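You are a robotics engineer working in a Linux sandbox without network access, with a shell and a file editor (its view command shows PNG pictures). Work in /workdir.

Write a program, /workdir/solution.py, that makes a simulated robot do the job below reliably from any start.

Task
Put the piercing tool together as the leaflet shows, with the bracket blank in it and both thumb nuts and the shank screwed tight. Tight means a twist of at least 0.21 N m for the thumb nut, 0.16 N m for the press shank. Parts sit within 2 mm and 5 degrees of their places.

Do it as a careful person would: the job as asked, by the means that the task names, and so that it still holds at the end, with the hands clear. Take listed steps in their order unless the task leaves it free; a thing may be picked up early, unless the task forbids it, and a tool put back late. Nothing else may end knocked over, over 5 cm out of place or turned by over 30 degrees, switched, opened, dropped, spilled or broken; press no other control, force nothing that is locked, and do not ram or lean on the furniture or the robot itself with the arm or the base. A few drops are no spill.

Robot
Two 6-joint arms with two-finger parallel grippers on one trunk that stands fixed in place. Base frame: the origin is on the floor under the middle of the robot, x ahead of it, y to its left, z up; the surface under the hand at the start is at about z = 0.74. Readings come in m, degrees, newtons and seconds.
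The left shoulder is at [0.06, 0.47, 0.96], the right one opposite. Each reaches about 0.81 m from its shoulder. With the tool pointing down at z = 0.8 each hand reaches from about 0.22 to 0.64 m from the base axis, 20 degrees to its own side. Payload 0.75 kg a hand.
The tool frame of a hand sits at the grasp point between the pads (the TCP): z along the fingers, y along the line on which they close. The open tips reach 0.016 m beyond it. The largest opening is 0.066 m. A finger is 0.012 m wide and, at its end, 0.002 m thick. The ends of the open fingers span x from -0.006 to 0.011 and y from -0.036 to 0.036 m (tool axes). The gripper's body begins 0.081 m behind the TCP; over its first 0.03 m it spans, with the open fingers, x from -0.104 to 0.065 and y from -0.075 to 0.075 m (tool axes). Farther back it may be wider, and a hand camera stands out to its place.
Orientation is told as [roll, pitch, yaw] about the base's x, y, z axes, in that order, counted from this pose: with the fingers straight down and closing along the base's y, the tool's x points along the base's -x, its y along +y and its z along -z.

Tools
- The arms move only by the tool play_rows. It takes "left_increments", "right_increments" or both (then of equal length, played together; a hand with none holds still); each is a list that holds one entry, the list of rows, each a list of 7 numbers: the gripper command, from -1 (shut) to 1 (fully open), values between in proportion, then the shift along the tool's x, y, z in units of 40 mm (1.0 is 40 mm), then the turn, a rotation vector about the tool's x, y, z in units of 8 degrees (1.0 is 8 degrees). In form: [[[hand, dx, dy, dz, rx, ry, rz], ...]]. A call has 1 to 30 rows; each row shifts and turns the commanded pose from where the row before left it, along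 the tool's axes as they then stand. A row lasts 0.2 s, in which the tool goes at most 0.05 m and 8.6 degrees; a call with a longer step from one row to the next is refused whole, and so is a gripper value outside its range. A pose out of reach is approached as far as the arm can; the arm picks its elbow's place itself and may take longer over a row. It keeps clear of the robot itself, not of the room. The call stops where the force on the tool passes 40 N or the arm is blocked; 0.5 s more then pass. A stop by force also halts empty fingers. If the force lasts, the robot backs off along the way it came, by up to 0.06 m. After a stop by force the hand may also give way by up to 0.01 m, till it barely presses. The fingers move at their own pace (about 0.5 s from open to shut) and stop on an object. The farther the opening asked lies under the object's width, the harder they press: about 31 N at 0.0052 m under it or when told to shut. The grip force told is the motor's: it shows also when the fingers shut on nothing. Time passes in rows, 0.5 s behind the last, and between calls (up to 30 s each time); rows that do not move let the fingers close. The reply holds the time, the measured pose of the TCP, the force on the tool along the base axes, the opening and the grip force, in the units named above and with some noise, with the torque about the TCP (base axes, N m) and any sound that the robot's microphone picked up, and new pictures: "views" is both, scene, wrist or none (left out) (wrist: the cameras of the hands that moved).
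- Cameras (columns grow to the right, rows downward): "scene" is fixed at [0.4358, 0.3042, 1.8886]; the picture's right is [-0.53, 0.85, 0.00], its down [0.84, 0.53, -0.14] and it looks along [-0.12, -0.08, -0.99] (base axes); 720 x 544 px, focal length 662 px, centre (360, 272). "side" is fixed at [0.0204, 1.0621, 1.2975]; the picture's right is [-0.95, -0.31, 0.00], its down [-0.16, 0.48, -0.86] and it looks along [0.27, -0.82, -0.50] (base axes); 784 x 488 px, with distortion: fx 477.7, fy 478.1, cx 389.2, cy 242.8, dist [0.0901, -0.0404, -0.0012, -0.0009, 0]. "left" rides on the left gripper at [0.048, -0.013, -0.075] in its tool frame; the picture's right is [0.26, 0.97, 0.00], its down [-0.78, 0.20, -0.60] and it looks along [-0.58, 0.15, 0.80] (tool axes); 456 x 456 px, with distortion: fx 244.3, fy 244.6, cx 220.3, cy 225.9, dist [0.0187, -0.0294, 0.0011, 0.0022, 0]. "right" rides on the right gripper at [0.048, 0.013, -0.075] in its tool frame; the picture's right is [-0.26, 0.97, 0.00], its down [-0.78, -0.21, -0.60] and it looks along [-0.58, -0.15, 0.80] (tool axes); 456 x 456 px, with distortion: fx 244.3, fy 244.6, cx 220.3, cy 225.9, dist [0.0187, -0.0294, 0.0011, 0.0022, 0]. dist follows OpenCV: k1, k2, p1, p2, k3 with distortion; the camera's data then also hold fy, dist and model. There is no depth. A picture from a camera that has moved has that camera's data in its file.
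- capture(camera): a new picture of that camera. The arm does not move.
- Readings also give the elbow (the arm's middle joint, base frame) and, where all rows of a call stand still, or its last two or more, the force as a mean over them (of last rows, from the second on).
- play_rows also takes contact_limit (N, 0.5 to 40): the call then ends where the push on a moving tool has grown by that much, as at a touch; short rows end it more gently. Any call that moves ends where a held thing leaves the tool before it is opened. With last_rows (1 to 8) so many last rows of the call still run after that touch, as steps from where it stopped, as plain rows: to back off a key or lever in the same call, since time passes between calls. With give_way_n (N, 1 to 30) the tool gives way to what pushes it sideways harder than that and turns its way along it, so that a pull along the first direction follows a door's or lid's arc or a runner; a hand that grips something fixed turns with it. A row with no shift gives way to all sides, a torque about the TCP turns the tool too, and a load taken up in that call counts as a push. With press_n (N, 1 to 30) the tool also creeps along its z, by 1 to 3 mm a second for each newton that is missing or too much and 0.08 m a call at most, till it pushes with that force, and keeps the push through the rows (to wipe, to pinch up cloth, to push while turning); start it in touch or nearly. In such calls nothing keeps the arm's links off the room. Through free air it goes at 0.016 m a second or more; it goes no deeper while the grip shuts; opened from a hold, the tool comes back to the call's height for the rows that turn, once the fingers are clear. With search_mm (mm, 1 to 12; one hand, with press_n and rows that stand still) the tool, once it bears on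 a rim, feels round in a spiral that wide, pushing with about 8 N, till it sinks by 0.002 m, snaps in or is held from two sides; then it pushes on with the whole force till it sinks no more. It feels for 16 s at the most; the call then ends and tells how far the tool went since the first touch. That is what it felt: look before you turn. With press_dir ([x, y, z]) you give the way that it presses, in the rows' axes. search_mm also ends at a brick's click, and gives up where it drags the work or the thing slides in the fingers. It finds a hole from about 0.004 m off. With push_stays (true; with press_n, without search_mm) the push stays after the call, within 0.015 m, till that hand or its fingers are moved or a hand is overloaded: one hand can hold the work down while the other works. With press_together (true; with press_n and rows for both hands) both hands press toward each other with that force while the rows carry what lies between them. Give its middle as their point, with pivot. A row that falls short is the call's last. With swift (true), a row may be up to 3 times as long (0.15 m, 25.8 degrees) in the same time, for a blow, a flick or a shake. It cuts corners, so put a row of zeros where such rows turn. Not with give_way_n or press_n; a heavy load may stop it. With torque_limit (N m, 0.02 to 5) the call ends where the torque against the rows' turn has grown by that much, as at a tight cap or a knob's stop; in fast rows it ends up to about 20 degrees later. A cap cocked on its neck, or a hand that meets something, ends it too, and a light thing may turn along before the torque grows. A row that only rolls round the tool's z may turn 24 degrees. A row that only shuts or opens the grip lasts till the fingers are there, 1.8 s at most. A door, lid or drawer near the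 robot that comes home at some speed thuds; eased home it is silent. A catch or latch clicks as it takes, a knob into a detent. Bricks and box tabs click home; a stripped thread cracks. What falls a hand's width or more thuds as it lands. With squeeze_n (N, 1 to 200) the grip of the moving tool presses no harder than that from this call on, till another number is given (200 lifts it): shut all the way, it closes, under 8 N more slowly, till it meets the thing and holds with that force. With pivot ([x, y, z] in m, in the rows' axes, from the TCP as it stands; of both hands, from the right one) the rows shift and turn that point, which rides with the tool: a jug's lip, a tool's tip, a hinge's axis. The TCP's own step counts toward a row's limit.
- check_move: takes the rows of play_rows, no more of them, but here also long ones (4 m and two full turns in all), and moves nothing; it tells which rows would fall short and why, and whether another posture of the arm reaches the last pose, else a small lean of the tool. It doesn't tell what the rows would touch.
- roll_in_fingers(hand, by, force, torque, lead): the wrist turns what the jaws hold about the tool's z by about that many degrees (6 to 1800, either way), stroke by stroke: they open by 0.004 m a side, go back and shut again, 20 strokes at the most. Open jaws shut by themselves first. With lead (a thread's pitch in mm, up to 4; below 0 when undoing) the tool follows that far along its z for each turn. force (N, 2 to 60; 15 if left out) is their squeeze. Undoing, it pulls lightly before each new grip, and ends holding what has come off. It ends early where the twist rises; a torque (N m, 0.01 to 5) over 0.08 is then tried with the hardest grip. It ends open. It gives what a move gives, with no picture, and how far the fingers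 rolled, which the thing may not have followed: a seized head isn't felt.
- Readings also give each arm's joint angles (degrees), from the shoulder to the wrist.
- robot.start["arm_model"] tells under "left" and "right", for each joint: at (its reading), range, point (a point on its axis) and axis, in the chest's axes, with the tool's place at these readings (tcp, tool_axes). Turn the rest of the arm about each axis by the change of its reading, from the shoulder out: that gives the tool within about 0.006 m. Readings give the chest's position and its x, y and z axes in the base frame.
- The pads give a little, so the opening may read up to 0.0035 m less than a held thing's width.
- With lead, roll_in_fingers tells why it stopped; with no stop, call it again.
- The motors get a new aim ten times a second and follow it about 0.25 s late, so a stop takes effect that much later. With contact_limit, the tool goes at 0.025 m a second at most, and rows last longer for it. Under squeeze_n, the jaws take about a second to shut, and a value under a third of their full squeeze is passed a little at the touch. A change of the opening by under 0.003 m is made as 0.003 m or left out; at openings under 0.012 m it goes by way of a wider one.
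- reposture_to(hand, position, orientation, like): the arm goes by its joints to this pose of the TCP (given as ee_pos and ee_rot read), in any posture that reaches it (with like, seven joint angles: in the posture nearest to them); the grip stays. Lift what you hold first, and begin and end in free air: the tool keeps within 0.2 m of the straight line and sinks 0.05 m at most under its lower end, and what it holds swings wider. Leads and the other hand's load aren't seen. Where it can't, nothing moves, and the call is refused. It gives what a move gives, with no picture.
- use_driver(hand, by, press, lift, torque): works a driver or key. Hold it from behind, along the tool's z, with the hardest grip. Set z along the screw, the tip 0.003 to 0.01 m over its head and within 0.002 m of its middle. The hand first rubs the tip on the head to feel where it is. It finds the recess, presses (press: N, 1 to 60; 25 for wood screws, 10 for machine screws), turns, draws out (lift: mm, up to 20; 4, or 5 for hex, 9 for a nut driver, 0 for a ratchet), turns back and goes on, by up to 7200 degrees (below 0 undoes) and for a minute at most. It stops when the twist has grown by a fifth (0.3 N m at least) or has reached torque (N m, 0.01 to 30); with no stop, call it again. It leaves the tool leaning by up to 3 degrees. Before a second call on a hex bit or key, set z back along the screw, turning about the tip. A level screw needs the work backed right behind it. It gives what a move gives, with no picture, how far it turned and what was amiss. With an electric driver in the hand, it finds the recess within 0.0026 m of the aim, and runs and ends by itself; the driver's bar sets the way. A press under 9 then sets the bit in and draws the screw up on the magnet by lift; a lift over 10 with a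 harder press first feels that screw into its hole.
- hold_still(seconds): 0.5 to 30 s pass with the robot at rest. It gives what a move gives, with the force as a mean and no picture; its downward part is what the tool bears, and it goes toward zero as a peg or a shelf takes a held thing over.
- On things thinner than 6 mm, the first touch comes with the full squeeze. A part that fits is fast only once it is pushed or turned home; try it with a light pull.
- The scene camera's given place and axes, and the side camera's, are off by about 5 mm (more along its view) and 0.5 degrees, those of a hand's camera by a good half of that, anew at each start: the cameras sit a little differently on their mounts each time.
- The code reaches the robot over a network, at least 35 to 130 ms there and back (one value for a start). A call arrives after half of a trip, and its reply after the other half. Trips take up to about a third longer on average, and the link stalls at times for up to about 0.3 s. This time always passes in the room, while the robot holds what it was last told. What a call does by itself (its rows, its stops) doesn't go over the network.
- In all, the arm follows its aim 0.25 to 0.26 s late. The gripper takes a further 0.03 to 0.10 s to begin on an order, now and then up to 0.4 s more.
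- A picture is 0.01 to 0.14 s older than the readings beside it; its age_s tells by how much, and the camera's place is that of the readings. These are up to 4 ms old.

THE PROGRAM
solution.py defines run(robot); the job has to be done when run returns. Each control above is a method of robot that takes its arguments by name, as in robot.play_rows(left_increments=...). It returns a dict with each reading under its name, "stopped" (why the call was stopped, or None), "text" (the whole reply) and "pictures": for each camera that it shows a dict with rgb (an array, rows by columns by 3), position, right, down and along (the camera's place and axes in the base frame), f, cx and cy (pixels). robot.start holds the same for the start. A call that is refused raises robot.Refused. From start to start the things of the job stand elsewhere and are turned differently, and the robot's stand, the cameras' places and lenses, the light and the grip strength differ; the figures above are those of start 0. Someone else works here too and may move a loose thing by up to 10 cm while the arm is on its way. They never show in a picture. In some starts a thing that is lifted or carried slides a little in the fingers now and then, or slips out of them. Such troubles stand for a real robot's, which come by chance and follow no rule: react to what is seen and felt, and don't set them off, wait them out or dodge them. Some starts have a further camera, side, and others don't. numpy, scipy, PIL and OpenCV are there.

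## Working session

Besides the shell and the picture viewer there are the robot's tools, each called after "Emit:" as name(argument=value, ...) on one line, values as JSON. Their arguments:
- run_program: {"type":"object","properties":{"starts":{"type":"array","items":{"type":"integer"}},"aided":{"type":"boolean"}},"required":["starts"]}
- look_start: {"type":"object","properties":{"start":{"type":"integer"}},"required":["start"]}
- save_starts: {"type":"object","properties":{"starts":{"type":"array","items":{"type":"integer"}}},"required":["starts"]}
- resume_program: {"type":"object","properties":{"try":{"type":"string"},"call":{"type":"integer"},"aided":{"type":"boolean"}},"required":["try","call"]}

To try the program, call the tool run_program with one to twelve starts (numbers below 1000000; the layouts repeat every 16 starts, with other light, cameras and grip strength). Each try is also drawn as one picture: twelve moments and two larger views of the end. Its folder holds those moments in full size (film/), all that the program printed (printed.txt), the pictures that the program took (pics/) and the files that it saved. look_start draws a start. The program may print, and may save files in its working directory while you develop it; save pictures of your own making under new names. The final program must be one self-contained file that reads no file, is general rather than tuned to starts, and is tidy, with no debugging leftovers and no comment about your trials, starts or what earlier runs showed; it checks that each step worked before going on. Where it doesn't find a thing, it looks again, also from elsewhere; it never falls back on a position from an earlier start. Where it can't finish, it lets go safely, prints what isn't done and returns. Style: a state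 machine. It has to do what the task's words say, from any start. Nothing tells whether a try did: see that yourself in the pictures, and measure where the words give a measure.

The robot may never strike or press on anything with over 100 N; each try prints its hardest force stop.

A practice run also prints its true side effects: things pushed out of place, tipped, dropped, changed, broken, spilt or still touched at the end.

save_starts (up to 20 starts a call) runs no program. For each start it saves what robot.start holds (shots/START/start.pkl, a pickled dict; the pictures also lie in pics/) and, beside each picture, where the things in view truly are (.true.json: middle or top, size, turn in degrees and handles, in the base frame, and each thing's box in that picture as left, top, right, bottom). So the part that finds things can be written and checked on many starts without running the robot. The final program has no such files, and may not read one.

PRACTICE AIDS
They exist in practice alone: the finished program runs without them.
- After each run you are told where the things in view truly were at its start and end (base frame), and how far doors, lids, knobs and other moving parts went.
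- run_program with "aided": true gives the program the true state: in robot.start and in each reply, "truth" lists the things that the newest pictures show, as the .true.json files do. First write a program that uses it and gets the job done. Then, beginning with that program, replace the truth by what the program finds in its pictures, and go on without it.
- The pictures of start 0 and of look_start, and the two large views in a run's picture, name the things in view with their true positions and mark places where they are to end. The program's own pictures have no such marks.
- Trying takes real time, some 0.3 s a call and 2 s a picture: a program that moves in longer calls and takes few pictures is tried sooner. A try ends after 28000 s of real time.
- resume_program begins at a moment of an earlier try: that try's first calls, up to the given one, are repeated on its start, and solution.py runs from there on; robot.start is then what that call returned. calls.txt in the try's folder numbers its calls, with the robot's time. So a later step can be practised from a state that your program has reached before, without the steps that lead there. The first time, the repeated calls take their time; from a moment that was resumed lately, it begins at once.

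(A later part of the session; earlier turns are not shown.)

View /workdir/v/a.png

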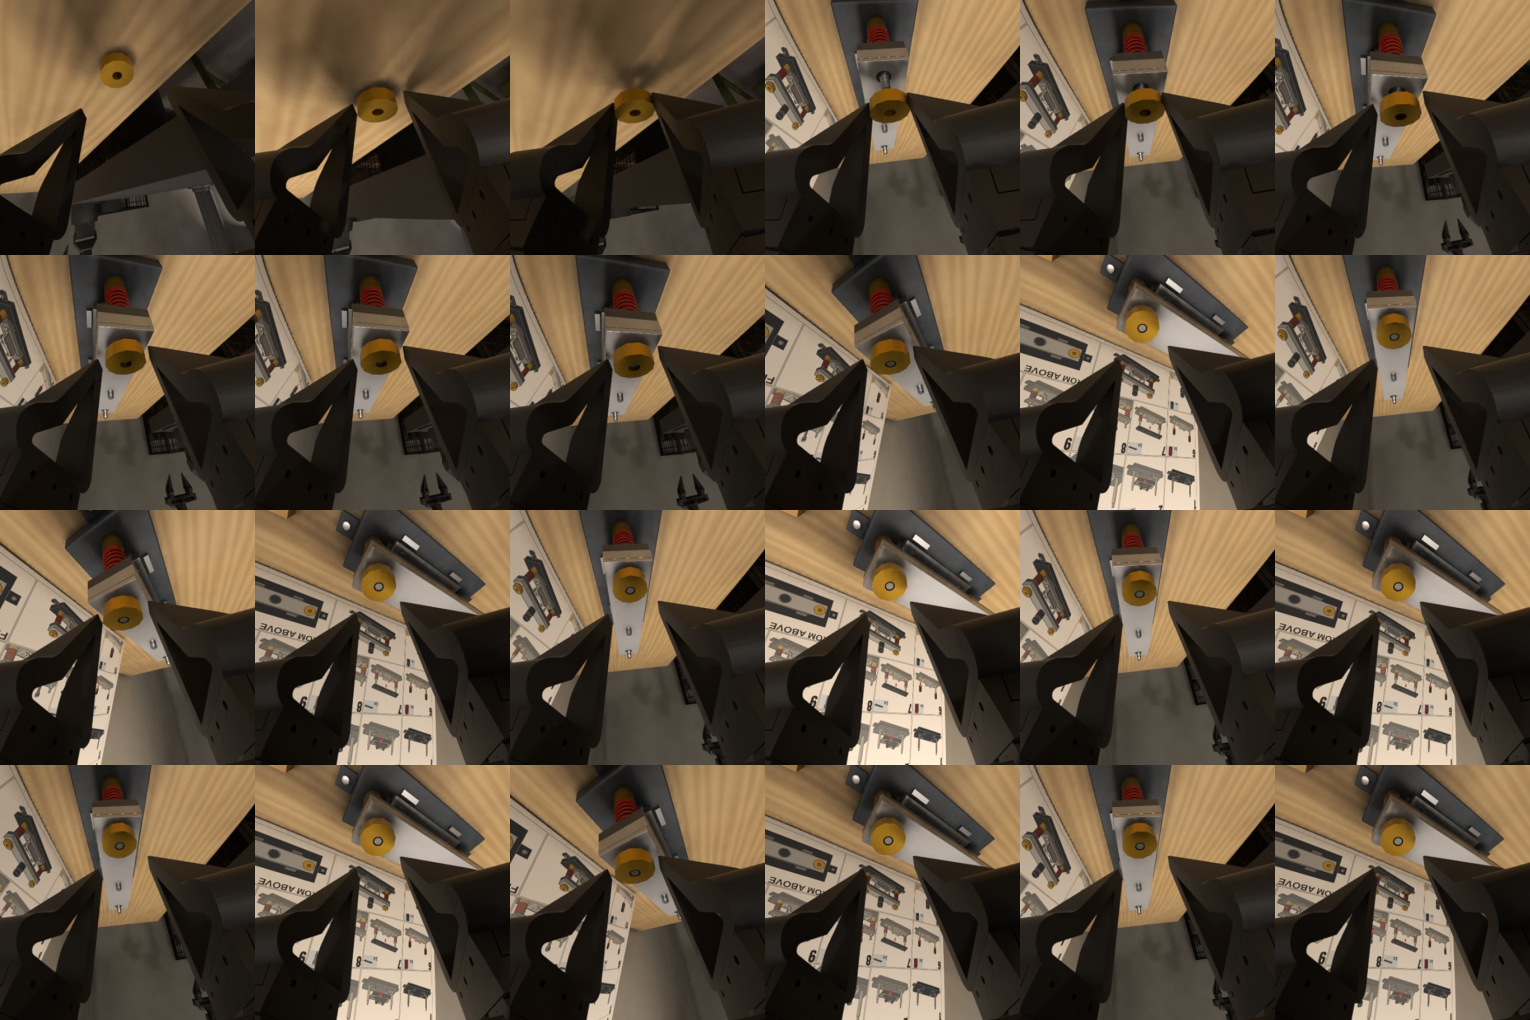

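View /workdir/v/q159.png

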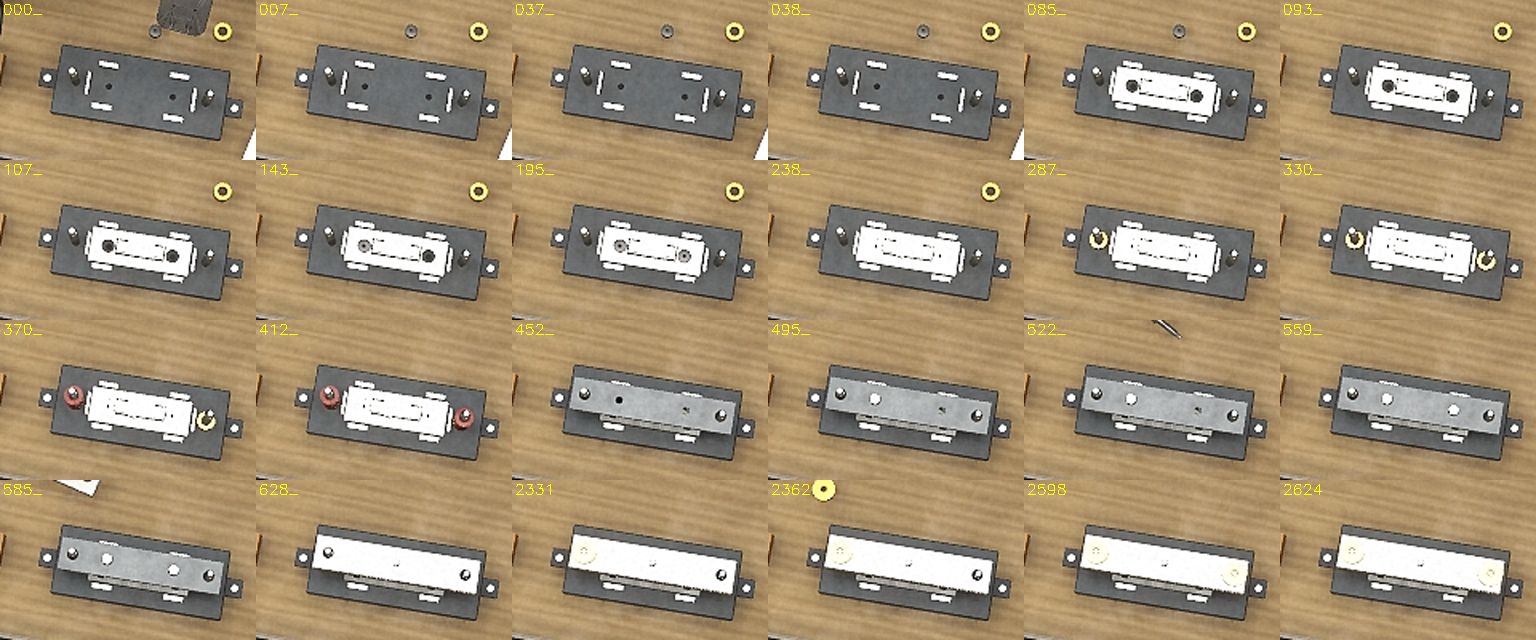

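```bash
cd /workdir; cat dev.py; cat mk.py; cat rs.py; cat lf.sh; cat tw.py; cat src/s70_moves.py
```

```text
"""development wrapper: logs, overlays, checkpoints"""
import sys,os,pickle,time,traceback,io,glob
sys.path.insert(0,'/workdir')
import core
from core import *
np.set_printoptions(precision=1,suppress=True,linewidth=200)
U=np.array([1e3]*3+[1/DEG]*3)
class G: calls=0; t=0; log=None; views=[]; n=0; job=None; truth=None; rec=[]
def log(*a):
    s=' '.join(str(x) for x in a)
    if G.log: G.log.write(f'[{G.calls} {G.t:.0f}s] {s}\n');G.log.flush()
    else: print(s)
class Proxy:
    def __init__(s,r): s._r=r;s.start=r.start;s.Refused=r.Refused
    def __getattr__(s,n):
        f=getattr(s._r,n)
        def g(**k):
            G.calls+=1;o=f(**k);G.t=o.get('t',G.t)
            ex=[l for l in o['text'].split('\n') if not l.startswith(('t:','left_','right_','chest','left joints','right joints')) and l.strip()]
            ex=[l for l in ex if 'as much as was asked' not in l and 'stops so far' not in l]
            if ex and n!='capture': log('   reply',n,ex)
            if o.get('truth'): G.truth=o['truth']
            return o
        return g
CONST={}
def consts():
    for k in core.KINDS:
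        CONST['k'+k.name]=k
        for i,g in enumerate(k.grips+[k.ends]):
            if g: CONST[f'g{k.name}{i}']=g
        for i,r in enumerate(k.rests): CONST[f'r{k.name}{i}']=r
    for i,s in enumerate(core.STEPS): CONST[f's{i}']=s
consts();IDS={id(v):k for k,v in CONST.items()}
class Pk(pickle.Pickler):
    def persistent_id(s,o):
        if isinstance(o,Proxy) or getattr(o,'is_robot',0) is True: return 'robot'
        if isinstance(o,dict) and 'text' in o and 'stopped' in o: return 'reply'
        if isinstance(o,Picture):
            if not hasattr(o,'file'):
                o.file=f'/workdir/store/{int(o.rgb.astype(int).sum())}.pk';pickle.dump((o.data,cv2.imencode('.png',o.rgb.astype(np.uint8))[1]),open(o.file,'wb'))
            return ('p',o.file)
        if isinstance(o,np.ndarray) and o.shape==MAP_SIZE and o.dtype==bool: return ('m',np.packbits(o).tobytes())
        return IDS.get(id(o))
def save(o,f):
    import zlib;b=io.BytesIO();Pk(b).dump(o);open(f,'wb').write(zlib.compress(b.getvalue(),1))
def load(f,robot=None):
    import zlib
    class Un(pickle.Unpickler):
        def persistent_load(s,p):
            if isinstance(p,tuple) and p[0]=='p':
                d,png=pickle.load(open(p[1],'rb'));o=Picture(dict(d,rgb=cv2.imdecode(png,1)));o.file=p[1];return o
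            if isinstance(p,tuple): return np.unpackbits(np.frombuffer(p[1],np.uint8))[:MAP_SIZE[0]*MAP_SIZE[1]].reshape(MAP_SIZE)>0
            return robot if p=='robot' else getattr(robot,'start',None) if p=='reply' else CONST[p]
    return Un(io.BytesIO(zlib.decompress(open(f,'rb').read()))).load()
def wrap(owner,name):
    def deco(g):
        f=getattr(owner,name);setattr(owner,name,lambda *a,**k:g(f,*a,**k))
    return deco
@wrap(Picture,'__init__')
def _(f,p,d):
    f(p,d);p.data={k:v for k,v in d.items() if k!='rgb'}
@wrap(View,'__init__')
def _(f,v,*a):
    f(v,*a);v.id=G.calls;v.marks=[];flush();G.views=[v]
    if G.log and G.job: save((G.job,v.hand.side if v.hand else 'scene',v.picture.data,cv2.imencode('.png',v.picture.rgb.astype(np.uint8))[1]),f'w/v{v.id}.pk')
def overlay(v):
    a=cv2.resize(v.picture.rgb[:,:,::-1].astype(np.uint8),None,fx=2,fy=2,interpolation=cv2.INTER_CUBIC)
    a=cv2.LUT(a,(255*(np.arange(256)/255)**.75).astype(np.uint8))
    for o in v.marks:
        for p,fd in zip(o.pixels,o.found):
            x,y=np.round(2*p+.5).astype(int)
            if 0<=x<a.shape[1]-1 and 0<=y<a.shape[0]-1: a[y:y+2,x:x+2]=(0,255,0) if fd>.4 else (0,0,255)
    cv2.putText(a,str(v.id),(8,30),0,1,(0,255,255),2);return a
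def flush():
    for v in G.views:
        if G.log: cv2.imwrite(f'w/o{v.id}.jpg',overlay(v),[cv2.IMWRITE_JPEG_QUALITY,92])
    G.views=[]
@wrap(View,'fit')
def _(f,v,thing,*a,**k):
    o=f(v,thing,*a,**k);v.last=o;v.first=getattr(v,'first',None) or o;return o
@wrap(View,'accept')
def _(f,v,fr,o,r,**k):
    v.taken=o;f(v,fr,o,r,**k)
@wrap(View,'observe')
def _(f,v,thing,*a,**k):
    E=thing.seen_from(v.camera)[0];v.first=v.taken=None;r=f(v,thing,*a,**k);o=v.taken or v.first
    if o:
        v.marks.append(o);R=(v.hand.pose[:3,:3].T if isinstance(thing.parent,Hand) else np.eye(3))@v.camera.pose[:3,:3]
        log(f'   see{v.id} {thing.kind.name} {r} {o.share:.2f} n{o.spans.sum():.0f} d{length(o.deviation):.1f}'+' JUMP'*bool(o.jumped),axes_change(R)@between(E,o.pose)*U)
    return r
def tname(t):
    x,y,a=t.place;return f"{t.kind.name.replace('piercing ','').replace('brass ','').replace('thumb ','').replace('wooden ','').replace('bracket ','').replace('press ','')}{'~%.0f z%.0f'%(tilt_of(t.pose)/DEG,(t.middle[2]-TABLE)*1e3) if t.fallen else '/'*t.kind.rests.index(t.rest)}({x*1e3:.0f},{y*1e3:.0f}"+(f",{a/DEG:.0f})" if t.rest.period else ")")
@wrap(Bench,'survey')
def _(f,b,v,*a,**k):
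    old=list(b.things);t0=time.process_time();r=f(b,v,*a,**k)
    log(f'   survey{v.id} {time.process_time()-t0:.1f}s +',' '.join(tname(t) for t in b.things if t not in old),'-',' '.join(tname(t) for t in old if t not in b.things));return r
@wrap(Planner,'_cheapest_leg')
def _(f,p,*a,**k):
    l=f(p,*a,**k)
    log(f'   plan {tname(p.thing)}',l and f"{l.hand.side} {'' if l.grip is p.kind.grip else 'OTHER '}{'SKEW '*bool(l.skew)}lean {np.arctan2(-l.grasp[0,2],-l.grasp[2,2])/DEG:.0f} cost {l.cost:.1f} stop {l.stop and (p.kind.rests.index(l.stop[0]),np.array(l.stop[1])*[1e3,1e3,1/DEG])}");return l
@wrap(Arm,'follow')
def _(f,h,path,*a,**k):
    q0=h.joints;r=f(h,path,*a,**k);T=tool_at(h.side,path[-1]);d=length(T[:3,3]-tool_at(h.side,q0)[:3,3])
    G.rec.append(dict(call=G.calls,side=h.side,q0=q0,goal=path[-1],q=h.joints,aim=h.aim,bias=h.bias.copy(),heading=h.heading,k=k,a=a,r=r,f=np.array(h.reply[h.side+'_contact_force'])))
    log(f'   move {h.side[0]} {d*1e3:.1f} off',between(T,h.read_pose)*U,'F',np.array(h.reply[h.side+'_contact_force']),'b',h.bias/DEG,*k.values(),r[:18] if r else '');return r
@wrap(Arm,'set_opening')
def _(f,h,o,**k):
    r=f(h,o,**k);log(f'   grip {h.side[0]} {o*1e3:.1f} -> {h.opening*1e3:.1f}',h.reply[h.side+'_grasp_force'],k or '');return r
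@wrap(Job,'swing_to')
def _(f,j,a):
    a0=j.angle;r=f(j,a);h=j.leg.hand;e=h.pose[:3,:3].T@miss(h,j.tool_on_screw(a))*1e3
    log(f'   roll {(a-a0)/DEG:.0f} -> {a/DEG:.0f} tw {h.twist:.2f} o {h.opening*1e3:.1f}',e,r or '');return r
@wrap(Arm,'rest')
def _(f,h,rows=1,**k):
    r=f(h,rows,**k)
    if rows==3: log(f'   mean {h.twist:.2f}')
    return r
@wrap(Job,'begin_step')
def _(f,j):
    t=getattr(j,'placed',None)
    if t and j.steps is not None:
        s=STEPS[len(STEPS)-len(j.steps)-1];S=j.bench.fitted(s.host).pose@s.seat
        log(f'DONE {s.name} tries {j.tries} misses {len(j.misses)} strokes {j.strokes}',between(S,t.pose)[:3]*1e3,f'tilt {tilt_of(t.pose)/DEG:.1f}')
    f(j)
@wrap(Job,'watch_held')
def _(f,j,v):
    r=f(j,v);t=v.hand.held
    if G.truth:
        T=G.truth['things'] if isinstance(G.truth,dict) else G.truth
        c=[x for x in T if x['name']==t.kind.name and length(t.middle-x['centre'])<.04]
        ref=[(x,o) for x in T for o in j.bench.things if o.parent is j.bench.first(BASE) and o.kind in(PUNCH_PLATE,TOP_PLATE) and x['name']==o.kind.name]
        if c: log('   truth tilt',c[0]['tilt'],f'mine {tilt_of(t.pose)/DEG:.1f} err',(t.middle-c[0]['centre'])*1e3,*[('ref',(o.middle-x['centre'])*1e3) for x,o in ref[:1]])
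    return r
@wrap(Bench,'note_touch')
def _(f,b,t,h,g):
    log(f'   touch {t.kind.name} {g*1e3:.1f}');f(b,t,h,g)
G.drop=None;G.state='';G.dropped=[];G.watch=None
@wrap(Arm,'follow')
def _(f,h,path,*a,**k):
    j=G.job
    if G.drop and h.held and G.state in('bring','set_down') and not a and len(j.steps) not in G.dropped:
        G.dropped.append(len(j.steps));rng,p,lo=G.drop
        if rng.random()<(p(j) if callable(p) else p):
            plan=h._rows_along(h._timed(path,36*MM))[:30];n=int(len(plan)*(lo+(1-lo)*rng.random()));rows=[list(r[0]) for r in plan[:n+3]]
            for r in rows[n:]: r[0]=float(min(1,2*(h.opening+.014)/WIDEST-1))
            h.play(rows);h.aim=plan[len(rows)-1][1];G.watch=h.held.kind.name
            at=carry(inverse(j.bench.first(BASE).pose),carry(tool_at(h.side,plan[min(n,len(plan)-1)][2])@h.held.local,h.held.kind.shape.middle))
            log('DROP',G.watch,f'row {n}/{len(plan)}',at*1e3);h.rest(2);h.set_opening(0);return 'dropped'
    return f(h,path,*a,**k)
@wrap(Bench,'look_from_above')
def _(f,b):
    v=f(b)
    if G.watch and G.truth:
        T=G.truth['things'] if isinstance(G.truth,dict) else G.truth;B=inverse(b.first(BASE).pose)
        log('LANDED',G.watch,*[f"{carry(B,np.array(x['centre']))*1e3} t{x.get('tilt',0):.0f}" for x in T if x['name']==G.watch]);G.watch=None
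    return v
@wrap(core,'fallen_poses')
def _(f,b,v,k,e):
    t0=time.process_time();P=f(b,v,k,e);B=inverse(b.first(BASE).pose)
    log(f'   fallen{v.id} {k.name} {len(P)} {time.process_time()-t0:.1f}s',*[f"{carry(B@T,k.shape.middle)*1e3}t{tilt_of(T)/DEG:.0f}" for T,_ in P[:3]]);return P
@wrap(Guess,'adopt')
def _(f,t,b):
    f(t,b);log(f"   adopt {carry(inverse(b.first(BASE).pose),t.middle)*1e3}t{tilt_of(t.pose)/DEG:.0f} odds {t.odds}",np.array(t.shares)*100)
_bo=Guess.borne_out.fget
def _borne(t):
    r=_bo(t)
    if not r: log(f"   reject t{tilt_of(t.pose)/DEG:.0f}",t.middle*1e3,np.array(t.shares)*100)
    return r
Guess.borne_out=property(_borne)
def _print(*a):
    log('PRINT',*a)
    if 'dropped' not in str(a): print(f'[{G.calls}]',' '.join(map(str,a))[:70])
core.print=_print
def go(robot,resume=None,until=None,first=None,hook=None,drop=None):
    if drop: G.drop=(np.random.default_rng(int(abs(robot.start['pictures']['scene']['rgb'].astype(int).sum()))),*drop)
    os.makedirs('w',exist_ok=True);G.log=open('log.txt','w');R=Proxy(robot)
    if resume:
        job,name,G.calls=load(resume,R);name=first or name
        for k,v in dict(ready=True,fell=False,early_carries=0,giving_up=False,searches=0,strokes=0,pulls=0,stiff_strokes=0,angle=0,failures=[],misses=[],placed=None,earlier=None,suspected=None,spots=[],vain_looks=0).items(): job.__dict__.setdefault(k,v)
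        for h in job.bench.hands:
            if h.side+'_joint angles' in robot.start: h.note(robot.start)
    else: job,name=Job(R),'find_base'
    G.job=job;state=getattr(job,name)
    if hook: hook(job)
    try:
        while state:
            G.state=name=state.__name__;save((job,name,G.calls),f'w/c{G.calls}_{name}.pk')
            log('STATE',name,job.steps[0].name if job.steps else '',f'cpu {time.process_time():.0f}')
            if until and until(job,name): break
            state=job.advance(state) if hasattr(job,'advance') else state()
    except Exception as e:
        log('EXC',traceback.format_exc());print('EXC',repr(e)[:200],traceback.format_exc().split('\n')[-4].strip()[:90])
    finally:
        flush();pickle.dump(G.rec,open('rec.pkl','wb'))
        print('end',name,job.steps[0].name if job.steps else 'ALL',f'calls {G.calls} t {G.t:.0f} cpu {time.process_time():.0f}')

class FakeRobot:
    is_robot=True;start=None
def view_at(run,n):
    """the job and the view as they were at picture n of a run"""
    job,side,d,png=load(f'/workdir/runs/{run}/w/v{n}.pk',FakeRobot());b=job.bench;d['rgb']=cv2.imdecode(png,1)
    return job,View(b,b.scene_camera if side=='scene' else b.hands[SIDES.index(side)].camera,Picture(d))
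import sys,build
build.build('/workdir/core.py')
open('/workdir/solution.py','w').write("import os\nos.environ['OPENBLAS_NUM_THREADS']='1'\nimport sys; sys.path.insert(0,'/workdir')\nfrom dev import *\n"+(sys.argv[2]+'\n' if len(sys.argv)>2 else '')+"def run(robot):\n    go(robot,"+(sys.argv[1] if len(sys.argv)>1 else '')+")\n")
# rs.py RUN CALL [earlier view id, kind name]: prepares a resume at the first checkpoint at or after CALL
import sys,glob,os,subprocess
run,call=sys.argv[1],int(sys.argv[2])
C=sorted((int(os.path.basename(f)[1:].split('_')[0]),os.path.getmtime(f),f) for f in glob.glob(f'/workdir/runs/{run}/w/c*.pk'))
n,_,f=next(c for c in C if c[0]>=call)
hook=''
if len(sys.argv)>4: hook=f"    job.earlier=({sys.argv[4]},view_at('{run}',{sys.argv[3]})[1].picture)\n"
until=os.environ.get('UNTIL',"len(j.steps)<N[0]")
subprocess.run(['python','mk.py',f"resume='{f}',hook=hook,until=lambda j,n:{until},"+os.environ.get('MORE',''),f"N=[0]\ndef hook(job):\n    N[0]=len(job.steps)\n"+hook])
print(n,os.path.basename(f))
#!/bin/bash
# lf.sh RUN from to : short log
awk -v a=${2:-0} -v b=${3:-99999} '{n=substr($1,2)+0; if(n>=a&&n<=b)print}' runs/$1/log.txt | grep -v "  move\|see.* base\|see.* die plate\|truth\|roll\|mean\|STATE \(line_up\|insert\|push_home\|release\|regrip\|turn\|lift\|take \|bring\|back_off\)" | sed 's/ cpu [0-9]*//; s/ [0-9]*s\]/]/; s/   */ /g' | cut -c1-130
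import re,sys
out=''
for l in open(f'runs/{sys.argv[1]}/log.txt'):
    m=re.match(r'\[(\d+) (\d+)s\] +(.*)',l)
    if not m or not int(sys.argv[2])<=int(m[1])<=int(sys.argv[3]): continue
    s=m[3]
    if s.startswith('STATE turn'): out+=f'\n{m[1]}:'
    elif s.startswith(('DONE','PRINT','STATE start','STATE return','STATE check')): out+='\n'+m[1]+' '+s[:80]
    r=re.match(r'roll (\d+) -> (-?\d+) tw (\S+) o (\S+) (\[.*\])',s)
    if r: out+=f' {float(r[3])*100:.0f}'+(f'({r[4]})' if len(sys.argv)>4 else '');last=r
    r2=re.match(r'mean (\S+)',s)
    if r2: out+=f'={float(r2[1])*100:.0f}'
    if s.startswith(('STATE regrip')) and out and 'last' in dir(): out+=f' |{last[2]} o{last[4]} '+re.sub(' +',' ',last[5])
print(out)
# ------------------------------------------------------------------ moving a hand

BEARING, LEAST_LAG = 12.0, 1.6 * MM  # more force (N) and more lag than the joints' friction accounts for


class Trouble(Exception):
    """Something did not go as it should."""


class Route:
    """Finds a way for a hand and what it holds through free air: straight up, across and straight down."""
    ROOMY = 22 * MM

    def __init__(self, bench, hand):
        self.hand, self.obstacles = hand, bench.obstacles()
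        self.points = hand_points(hand.side, hand.opening)[0]
        if hand.held:
            self.points = np.vstack([self.points, carry(hand.held.local, part_points(hand.held.kind.shape))])

    def gaps(self, tools):
        """How far the hand stays from the known things, and from the height of things that may have been moved."""
        points = carry_all(tools, self.points)
        gaps = np.minimum(self.obstacles.gaps(points), points[..., 2] - TABLE - 20 * MM).min(1)
        return np.minimum(gaps, room_by_trunk(self.hand.side, tools) + 8 * MM)

    def _column(self, T, extra):
        """The joints from T straight up till there is room, and extra beyond that, as far as the arm reaches."""
        tools = np.array([raised(T, height) for height in np.arange(0, 0.3, 0.01)])
        joints = joints_for(self.hand.side, tools)
        within_reach = np.append(np.isfinite(strain(joints[1:])), False).argmin()
        roomy = np.append(self.gaps(tools) >= self.ROOMY, True).argmax()
        return joints[:min(within_reach, roomy + int(extra / 0.01)) + 1]

    def rise(self):
        """Takes the hand straight up till there is room; returns whether it got there."""
        hand, column = self.hand, self._column(self.hand.pose, 0)
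        if len(column) > 1:
            hand.follow([q - hand.joint_errors(q) for q in column[1:]], 10 * MM)
        return miss(hand, tool_at(hand.side, column[-1]))[2] < 14 * MM

    def _across(self, first, last, pull):
        """From first to last by way of postures that are drawn in towards the shoulder by that share."""
        drawn_in = [q + pull * np.array([0, -5 * DEG - q[1], 100 * DEG - q[2], -q[3], 80 * DEG - q[4], 0]) for q in (first, last)]
        corners = [first, *drawn_in, last]
        return np.vstack([first] + [np.linspace(a, b, int(np.abs(b - a).max() / (2 * DEG)) + 2)[1:] for a, b in zip(corners, corners[1:])])

    def to(self, T):
        """The readings along the best way to the tool pose T."""
        hand, best = self.hand, (np.inf, None)
        utmost = np.clip(joints_for(hand.side, T), LOWEST_JOINTS - 2 * DEG, HIGHEST_JOINTS + 2 * DEG)
        if length(between(tool_at(hand.side, utmost), T)[:3]) > 3 * MM:
            raise Trouble("the " + hand.side + " hand cannot reach there")
        for extra in (0, 0.04, 0.1):
            up, down = self._column(hand.pose, extra), self._column(T, extra)[::-1]
            up[0] = hand.true_joints
            for pull in (0, 0.2, 0.5, 1):
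                across = self._across(up[-1], down[0], pull)
                tools = np.array([tool_at(hand.side, q) for q in across])
                gaps, way = self.gaps(tools), np.linalg.norm(np.diff(tools[:, :3, 3], axis=0), axis=1)
                cost = 0.01 * (len(up) + len(down)) + (way + 0.002) @ (1 + 60 * np.clip(1 - gaps[1:] / self.ROOMY, 0, 1) ** 2)
                if cost < best[0] and gaps.min() >= min(11 * MM, gaps[0], gaps[-1]) - 3 * MM:
                    best = cost, np.vstack([up, across, down])
        if best[1] is None:
            raise Trouble("no free way for the " + hand.side + " hand")
        return np.array([q - hand.joint_errors(q) for q in best[1][1:-1]] + [hand.reading_at(T)])


def travel(bench, hand, T):
    stopped = hand.follow(Route(bench, hand).to(T))
    if stopped:
        raise Trouble(stopped)


def glide(hand, T, pace=15 * MM):
    stopped = hand.follow(hand.line_to(T, hand.business_end), pace)
    if stopped:
        raise Trouble(stopped)


def miss(hand, T):
    """How far the hand's business end is from where it would be with the tool at T."""
    return carry(T, hand.business_end) - carry(hand.pose, hand.business_end)


def settle(hand, T, tolerance, slack=1.5 * MM, tries=5):
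    """Goes to T again until the hand is within the tolerance sideways and within the slack of its height, or bears on something."""
    bias = hand.bias
    for _ in range(tries):
        off = miss(hand, T)
        if length(off[:2]) < tolerance and abs(off[2]) < slack and length(between(hand.pose, T)[3:]) < 1.5 * DEG:
            return True
        glide(hand, T)
        if hand.support > BEARING and miss(hand, T)[2] < -1 * MM:
            hand.bias = bias
            glide(hand, raised(hand.pose, 0.5 * MM))
            break
    return False


def lower(hand, T, stride, push, leeway=np.inf):
    """Goes down to T in strides, unless something holds the hand up with about that push.

    Returns the way left, which is endless if the hand has strayed sideways by more than the leeway.
    """
    bias, lag = hand.bias, max(push * hand.softness(), LEAST_LAG)
    due = left = -miss(hand, T)[2]
    while left > 0.9 * MM and left - due < lag:
        due = max(due - stride, min(due - 1.5 * MM, 0), left - lag - stride / 2)
        glide(hand, raised(T, due), stride / 2.5)
        hand.bias, left = bias, -miss(hand, T)[2]
        if length(miss(hand, T)[:2]) > leeway:
            return np.inf
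    return left


def comes_up(hand, pull):
    """Whether the hand rises with what it holds under about that pull."""
    bias, start = hand.bias, hand.pose
    for height in np.arange(2 * MM, pull * hand.softness() + 3.6 * MM, 1.5 * MM):
        glide(hand, raised(start, height))
        hand.bias = bias
        if hand.pose[2, 3] - start[2, 3] > 2.5 * MM:
            return True
    hand.relax()
    return False


def drag_nearer(bench, hand, limit):
    """Draws the held part along the table, by the freest way, to where its load on the shoulder is within the limit."""
    route, inward, rivals = Route(bench, hand), (SHOULDER[hand.side] - hand.pose[:3, 3]) * [1, 1, 0], []
    for turn in np.arange(-60, 61, 15) * DEG:
        way = rot_z(turn) @ inward / length(inward)
        tools = np.array([shifted(hand.pose, distance * way) for distance in np.arange(0, 0.15, 0.005)])
        count = np.append(shoulder_load(joints_for(hand.side, tools[:-1]), hand.payload) < limit, True).argmax() + 1
        gap = route.obstacles.gaps(carry_all(tools[count // 3:count], route.points)).min()
        rivals.append((min(gap, 12 * MM) - count * 0.2 * MM, tools[count - 1]))
    hand.payload = 0.5 * hand.held.kind.weight
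    glide(hand, max(rivals, key=lambda rival: rival[0])[1], 6 * MM)
    hand.hold(hand.held)


def way_into_the_open(bench, hand, thing):
    """The shift along the table that gives the thing most room, and that it and the hand on it are free to make."""
    obstacles, rivals = bench.obstacles(but=thing), []
    part, fingers = carry(thing.pose, part_points(thing.kind.shape)), carry(hand.pose, hand_points(hand.side, hand.opening)[0])
    for turn in np.arange(0, 360, 20) * DEG:
        way = rot_z(turn) @ [35 * MM, 0, 0]
        tool, shifts = shifted(hand.pose, way)[None], np.linspace(0.2, 1, 5)[:, None, None] * way
        gaps = obstacles.gaps(part + shifts)
        tightest = np.minimum(np.minimum(gaps.min(1), obstacles.gaps(fingers + shifts).min(1)), 3 * MM)
        on_table = bench.top[tuple(np.round((thing.middle + 1.7 * way)[:2] / CELL - MAP_CORNER / CELL).astype(int))]
        room = gaps[-1].mean() + gaps[-1].min() + 2 * tightest.sum() + min(room_by_trunk(hand.side, tool)[0], FAR_ENOUGH)
        room += obstacles.gaps((thing.middle + way + 0.1 * UP)[None], 0.12)[0]
        rivals.append((room + on_table - 2 * MM * min(posture_costs(hand.side, tool, LOOK_RISE)[0], 5), way))
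    return max(rivals, key=lambda rival: rival[0])[1]


def room_to_turn(bench, hand, tool_at_angle, thing):
    """The angles between which the open hand may turn to and fro round the thing without touching anything."""
    tools = np.array([tool_at_angle(angle) for angle in np.arange(-34, 35) * 10 * DEG])
    q = joints_for(hand.side, tools)
    q = q - hand.joint_errors(q[34])
    free = free_to_turn(hand.side, tools, q, bench.obstacles(but=thing), thing.kind.grip.to_take,
                        min(32 * DEG, q[34, 2] - 3 * DEG), max(LIFTING_LIMIT, shoulder_load(q[34], 0) + 0.1))
    return -10 * DEG * np.append(free[33::-1], False).argmin(), 10 * DEG * np.append(free[35:], False).argmin()


def likeliest_hole(misses):
    """Where to aim next, as a shift from the believed seat, when the part has met the rim at those shifts."""
    grid = np.arange(-3, 3.01, 0.25) * MM
    shifts = np.stack(np.meshgrid(grid, grid, [0]), -1).reshape(-1, 3)
    chance = (1 + (shifts ** 2).sum(1) / (1.2 * MM) ** 2) ** -2
    for missed in misses:
        chance *= 1 - 0.7 * np.exp(-((shifts - missed)[:, :2] ** 2).sum(1) / (0.8 * MM) ** 2)
    return shifts[chance.argmax()]


def park(bench, hand, outward=90 * DEG):
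    """Folds the arm and swings it so far out to its own side."""
    R = rot_z(outward if hand.side == "left" else -outward)
    T = pose(R @ TOOL_DOWN, SHOULDER[hand.side] + R @ [0.25, 0, 0.08])
    away = length(miss(hand, T)) > 40 * MM
    if away:
        travel(bench, hand, T)
    if away or not hand.aim_known:
        hand.reset_aim()


def viewpoint(bench, hand, point, distance, shunned, slant):
    """A tool pose, unlike the shunned ones, from which the camera sees the point past the fingers at about that slant."""
    mount = hand.camera.local
    sight = mount[:3, :3] @ [0, -0.37, 0.93]
    tools, costs = [], []
    for yaw in np.arange(0, 360, 15) * DEG:
        for pitch in np.array([-45, -30, -15, 0, 15, 30]) * DEG:
            R = rot_z(yaw) @ rot_y(pitch) @ TOOL_DOWN
            for stretch in (1, 1.25, 1.5):
                tools.append(pose(R, point - R @ (mount[:3, 3] + stretch * distance * sight)))
                costs.append(3 * (stretch - 1) + 2 * (1 + 3 * slant) * (np.arccos(-(R @ sight)[2]) - slant) ** 2)
    tools = np.array(tools)
    costs = costs + posture_costs(hand.side, tools, 10 * MM)
    eyes = tools[:, :3] @ mount[:, 3]
    costs += 5 * np.sum([thing.kind.shape.hides(carry(inverse(thing.pose), eyes), carry(inverse(thing.pose), point), 2 * MM)
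                         for thing in bench.things], 0)
    for other in shunned:
        costs += 4 * np.exp(2 * (np.einsum("nij,ij->n", tools[:, :3, :3], other[:3, :3]) - 3))
    possible = np.nonzero(np.isfinite(costs))[0]
    if len(possible):
        possible = possible[Route(bench, hand).gaps(tools[possible]) > 20 * MM]
    return tools[possible[costs[possible].argmin()]] if len(possible) else None
```

```bash
cd /workdir; cp solution.py solution_068.keep; python mk.py "until=lambda j,n:len(j.steps)<=2 or G.calls>1500"; cat solution.py; grep -n "NUT" src/s27_kinds.py; sed -n 1,105p src/s25_parts.py | grep -n -i "nut" 
```

```text
import os
os.environ['OPENBLAS_NUM_THREADS']='1'
import sys; sys.path.insert(0,'/workdir')
from dev import *
def run(robot):
    go(robot,until=lambda j,n:len(j.steps)<=2 or G.calls>1500)
104:NUT_ON_RIM, NUT_UPTURNED = lying(14.6, 14.6, 360, toll=6), Rest(0, rot_y(180 * DEG), (0, 0, 14.6), odds=0, toll=np.inf)
110:NUT = Kind("thumb nut", nut_shape(), "brass", [Rest(0), NUT_ON_RIM, NUT_UPTURNED], Grip(29.4, 9.5, 6, 3.5, on_axis=True),
111:           Grip(29.4, 5, 4.5, 0.8, leans=(-50, -44, -38, 38, 44, 50), frames=frames_at((0,), (0,), NUT_UPTURNED), fits=False), least_share=0.45)
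114:KINDS = [LEAFLET, BASE, BLOCK, DIE_PLATE, BUSH, BLANK, SPACER, SPRING, PUNCH_PLATE, PUNCH, TOP_PLATE, NUT, SHANK]
146:         *pair(NUT, BASE, POST_X, 101, entry=14.7, drop=8, torque=0.21),
75:def nut_shape():
```

Emit:
run_program(starts=[159])

```text
start 159: the program ran to its end; ended at 2126 s after 1444 calls; force stops 0; side effects: none; picture: runs/069_start159/film.png
truly, at the start (base frame, m): die plate middle [0.445, 0.282, 0.759], turned -14.0 degrees; bracket blank middle [0.314, 0.532, 0.75], turned -51.0 degrees; punch plate middle [0.529, 0.516, 0.745], turned -120.0 degrees; top plate middle [0.501, -0.291, 0.753], turned -124.0 degrees; die bush middle [0.353, 0.111, 0.747], turned 179.0 degrees; brass spacer middle [0.341, 0.317, 0.75], turned -116.0 degrees; die spring middle [0.575, 0.33, 0.759], turned 171.0 degrees; piercing punch middle [0.25, -0.028, 0.745], turned -68.0 degrees; die bush middle [0.364, 0.425, 0.747], turned 49.0 degrees; brass spacer middle [0.341, 0.197, 0.75], turned 128.0 degrees; die spring middle [0.248, 0.11, 0.759], turned 63.0 degrees; piercing punch middle [0.374, -0.226, 0.745], turned 165.0 degrees; thumb nut middle [0.696, -0.215, 0.747], turned 99.0 degrees; thumb nut middle [0.262, -0.242, 0.747], turned -81.0 degrees; press shank middle [0.345, -0.349, 0.753], turned -155.0 degrees; leaflet middle [0.613, 0.046, 0.883], turned -90.0 degrees
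truly, at the end (base frame, m): die plate middle [0.436, 0.104, 0.777], turned 90.0 degrees; bracket blank middle [0.435, 0.104, 0.782], turned -90.0 degrees; punch plate middle [0.436, 0.104, 0.821], turned 90.0 degrees; top plate middle [0.436, 0.104, 0.839], turned -90.0 degrees; die bush middle [0.435, 0.063, 0.765], turned 88.0 degrees; brass spacer middle [0.435, 0.188, 0.768], turned 93.0 degrees; die spring middle [0.435, 0.189, 0.797], turned -69.0 degrees; piercing punch middle [0.435, 0.146, 0.812], turned 99.0 degrees; die bush middle [0.436, 0.146, 0.765], turned 146.0 degrees; brass spacer middle [0.436, 0.021, 0.768], turned -82.0 degrees; die spring middle [0.436, 0.021, 0.797], turned -127.0 degrees; piercing punch middle [0.435, 0.063, 0.812], turned 97.0 degrees; thumb nut middle [0.696, -0.215, 0.747], turned 99.0 degrees; thumb nut middle [0.435, 0.021, 0.848], turned -101.0 degrees; press shank middle [0.345, -0.349, 0.753], turned -155.0 degrees; leaflet middle [0.613, 0.046, 0.883], turned -90.0 degrees
end choose thumb nut on the left calls 1444 t 2126 cpu 79
```

```bash
cd /workdir; python tw.py 069_start159 600 1500 | cut -c1-170; grep "grip r 0.0" runs/069_start159/log.txt | tail -5
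```

```text
603:
609: -2 6 8 17=14 -3 -0 4 |120 o27.2 [ 0.6 0.6 -1.5]
625: 11 0 3 2 6 5 9 |120 o27.2 [-0.8 0.3 1. ]
638: 0 3 2 8 -5 -2 1 |120 o27.2 [-1.3 0.5 -1.5]
655: 4 6 4 2 3 3 6 |120 o27.2 [4.2 0.4 1.4]
669: -2 -3 -3 -4 -2 -2 6 |120 o27.2 [ 1. 0.7 -1. ]
683: 6 -2 4 4 2 4 -1 |120 o27.2 [ 1.2 0.4 -1.2]
697: 1 1 5 1 -1 -3 -0 |120 o27.2 [ 1.2 0.4 -3.2]
710: 3 -5 -4 -4 -4 -7 9 |120 o27.2 [-1.4 0.5 -0.2]
723: 1 -2 6 1 2 -4 -4 |120 o27.2 [-0.9 0.5 -0.1]
736: -6 3 4 2 -3 -3 -1 |120 o27.2 [-0. 0.5 -0.1]
750: -10 -6 -13 3 3 -5 11 |120 o27.2 [2.1 0.5 0.8]
763: 3 4 -7 -0 -2 3 1 |120 o27.2 [ 0.6 0.3 -1. ]
779: -5 2 3 -3 -3 -3 -2 |120 o27.2 [ 1.8 0.4 -0.7]
792: -2 -3 -4 1 -8 7 -2 |120 o27.2 [2.7 0.5 0.4]
805: -2 2 -7 -2 6 26=17 29=20 30=23 |120 o27.4 [ 2.9 0.4 -0.3]
823: 26=15 14 4 -5 -4 18=11 |78 o27.3 [ 7.3 -0. -5.1]
839: 30=20 31=22 18=19 3 -4 19=11 |78 o27.2 [ 4.5 0.2 -1.4]
856: 33=23 29=22 18=17 5 -1 9 |78 o27.2 [ 4.6 0.4 -1.9]
871: 32=17 26=21 11 4 -4 1 |78 o27.2 [ 4.4 0.3 -1. ]
890: 34=26 28=21 16=13 6 -8 -4 |78 o27.3 [ 4.1 0.4 -2.4]
906: 36=23 26=17 22=19 6 -3 0 |78 o27.2 [ 5.6 0.4 -2.3]
924: 26=23 34=23 22=15 2 9 20=13 |78 o25.1 [-12. 0.5 2.5]
942: 28=19 25=18 24=14 8 12 |70 o23.4 [-12.2 0.4 3.3]
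957: 23=17 28=21 17=19 2 10 |70 o25.1 [-10.3 0.1 3.3]
973: 27=23 34=23 24=21 4 5 13 |78 o23.7 [-12.9 0.8 3.6]
988: 21=14 34=25 21=15 4 6
998 STATE check thumb nut on the right cpu 69
1000 STATE return_to_screw thumb nut on the right cpu 69 |70 o24.4 [-11. 0.4 2.8] -3
1019: 19=11 34=21 30=20 17=13 4 10 21=17 |86 o26.7 [-10.5 0.5 4.2]
1037: 10 29=23 20=16 9 9 -7 17=13 |86 o27.2 [3.5 0.3 1. ]
1053: 8 29=23 23=21 20=16 9 2 14 |86 o27.2 [ 5.1 -0. -0.4]
1071: 5 35=23 29=22 22=17 -6 8 17=17 |86 o26.7 [-9.8 0.3 4.3]
1088: 1 30=24 24=20 23=16 2 14 |78 o24.2 [-10.6 0.5 5.4]
1103: -7 36=26 28=19 20=22 2 14 |78 o23.4 [-11.9 0.5 4.8]
1118: -9 37=30 16=13 17=16 -2 |70 o25.1 [-9. 0.2 4.5]
1132: -5 34=28 16=15 -1 2 |70 o24.6 [-9.3 0.2 5.2]
1145: -12 34=20 17=17 -5 4 |70 o23.4 [-11.6 0.2 4. ]
1160: -10 33=29 35=26 22=21 -2 2 12 |86 o26.7 [-8.8 -0.1 4.8]
1176: -15 25=23 32=25 27=21 -2 6
1187 STATE check thumb nut on the right cpu 73
1189 STATE return_to_screw thumb nut on the right cpu 73 |78 o24.8 [-10.1 0.5 4. ] 2
1202: -3 22=15 33=25 23=17 -1 3 12 |86 o26.7 [-8.8 -0.2 4.6]
1218: -7 30=21 34=24 23=20 -1 11 |78 o25.3 [-9.1 0.2 3.8]
1233: 2 24=25 32=22 30=21 2 -1 12 |86 o26.7 [-8.7 -0.3 4.4]
1249: -5 26=25 29=24 29=25 -1 5 8 |86 o25.3 [-10.6 0.2 3.6]
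1265: -4 10 29=26 26=21 14 9 -4 17=13 |94 o27.2 [ 2.2 -0.1 -2.3]
1285: 1 17=11 14 23=20 -1 |70 o23.9 [-11.2 0.1 2.7]
1299: -6 15 38=23 29=23 20=18 3 17=8 |86 o24.4 [-10.9 0.4 5. ]
1317: -6 18=13 22=20 25=19 -3 7 |78 o24.4 [-10.5 0.1 3.7]
1332: 3 9 31=25 24=23 12 8 |78 o25.5 [-9.4 0.1 2.6]
1346: -1 1 34=28 33=27 18=17 5 17=11 |86 o24.4 [-10.9 0.3 3.4]
1364: -3 12 34=27 30=25 21=15 5 10
1376 STATE check thumb nut on the right cpu 77
1378 STATE return_to_screw thumb nut on the right cpu 77 |86 o23.5 [-12.2 0.6 3.7] 2
1390: 0 -5 40=29 24=18 19=13 5 -14 9 |94 o27.2 [ 6.2 0.3 -2.5]
1407: -4 -9 35=27 24=23 10 11 1 10 |94 o27.2 [ 8.8 0.4 -3.9]
1426: -1 -4 40=29 |54 o27.4 [-1.6 -0. 0.9]
1436: 0 -10 45=34
1442 STATE check thumb nut on the right cpu 79
1444 DONE thumb nut on the right tries 4 misses 0 strokes 53 [ 0.1  0.  -0. ] tilt 0.
[1363 2025s]    grip r 0.0 -> 29.0 21.2 
[1389 2058s]    grip r 0.0 -> 29.1 20.6 
[1406 2081s]    grip r 0.0 -> 29.1 20.6 
[1425 2104s]    grip r 0.0 -> 29.1 21.3 
[1435 2115s]    grip r 0.0 -> 29.1 20.8 
```

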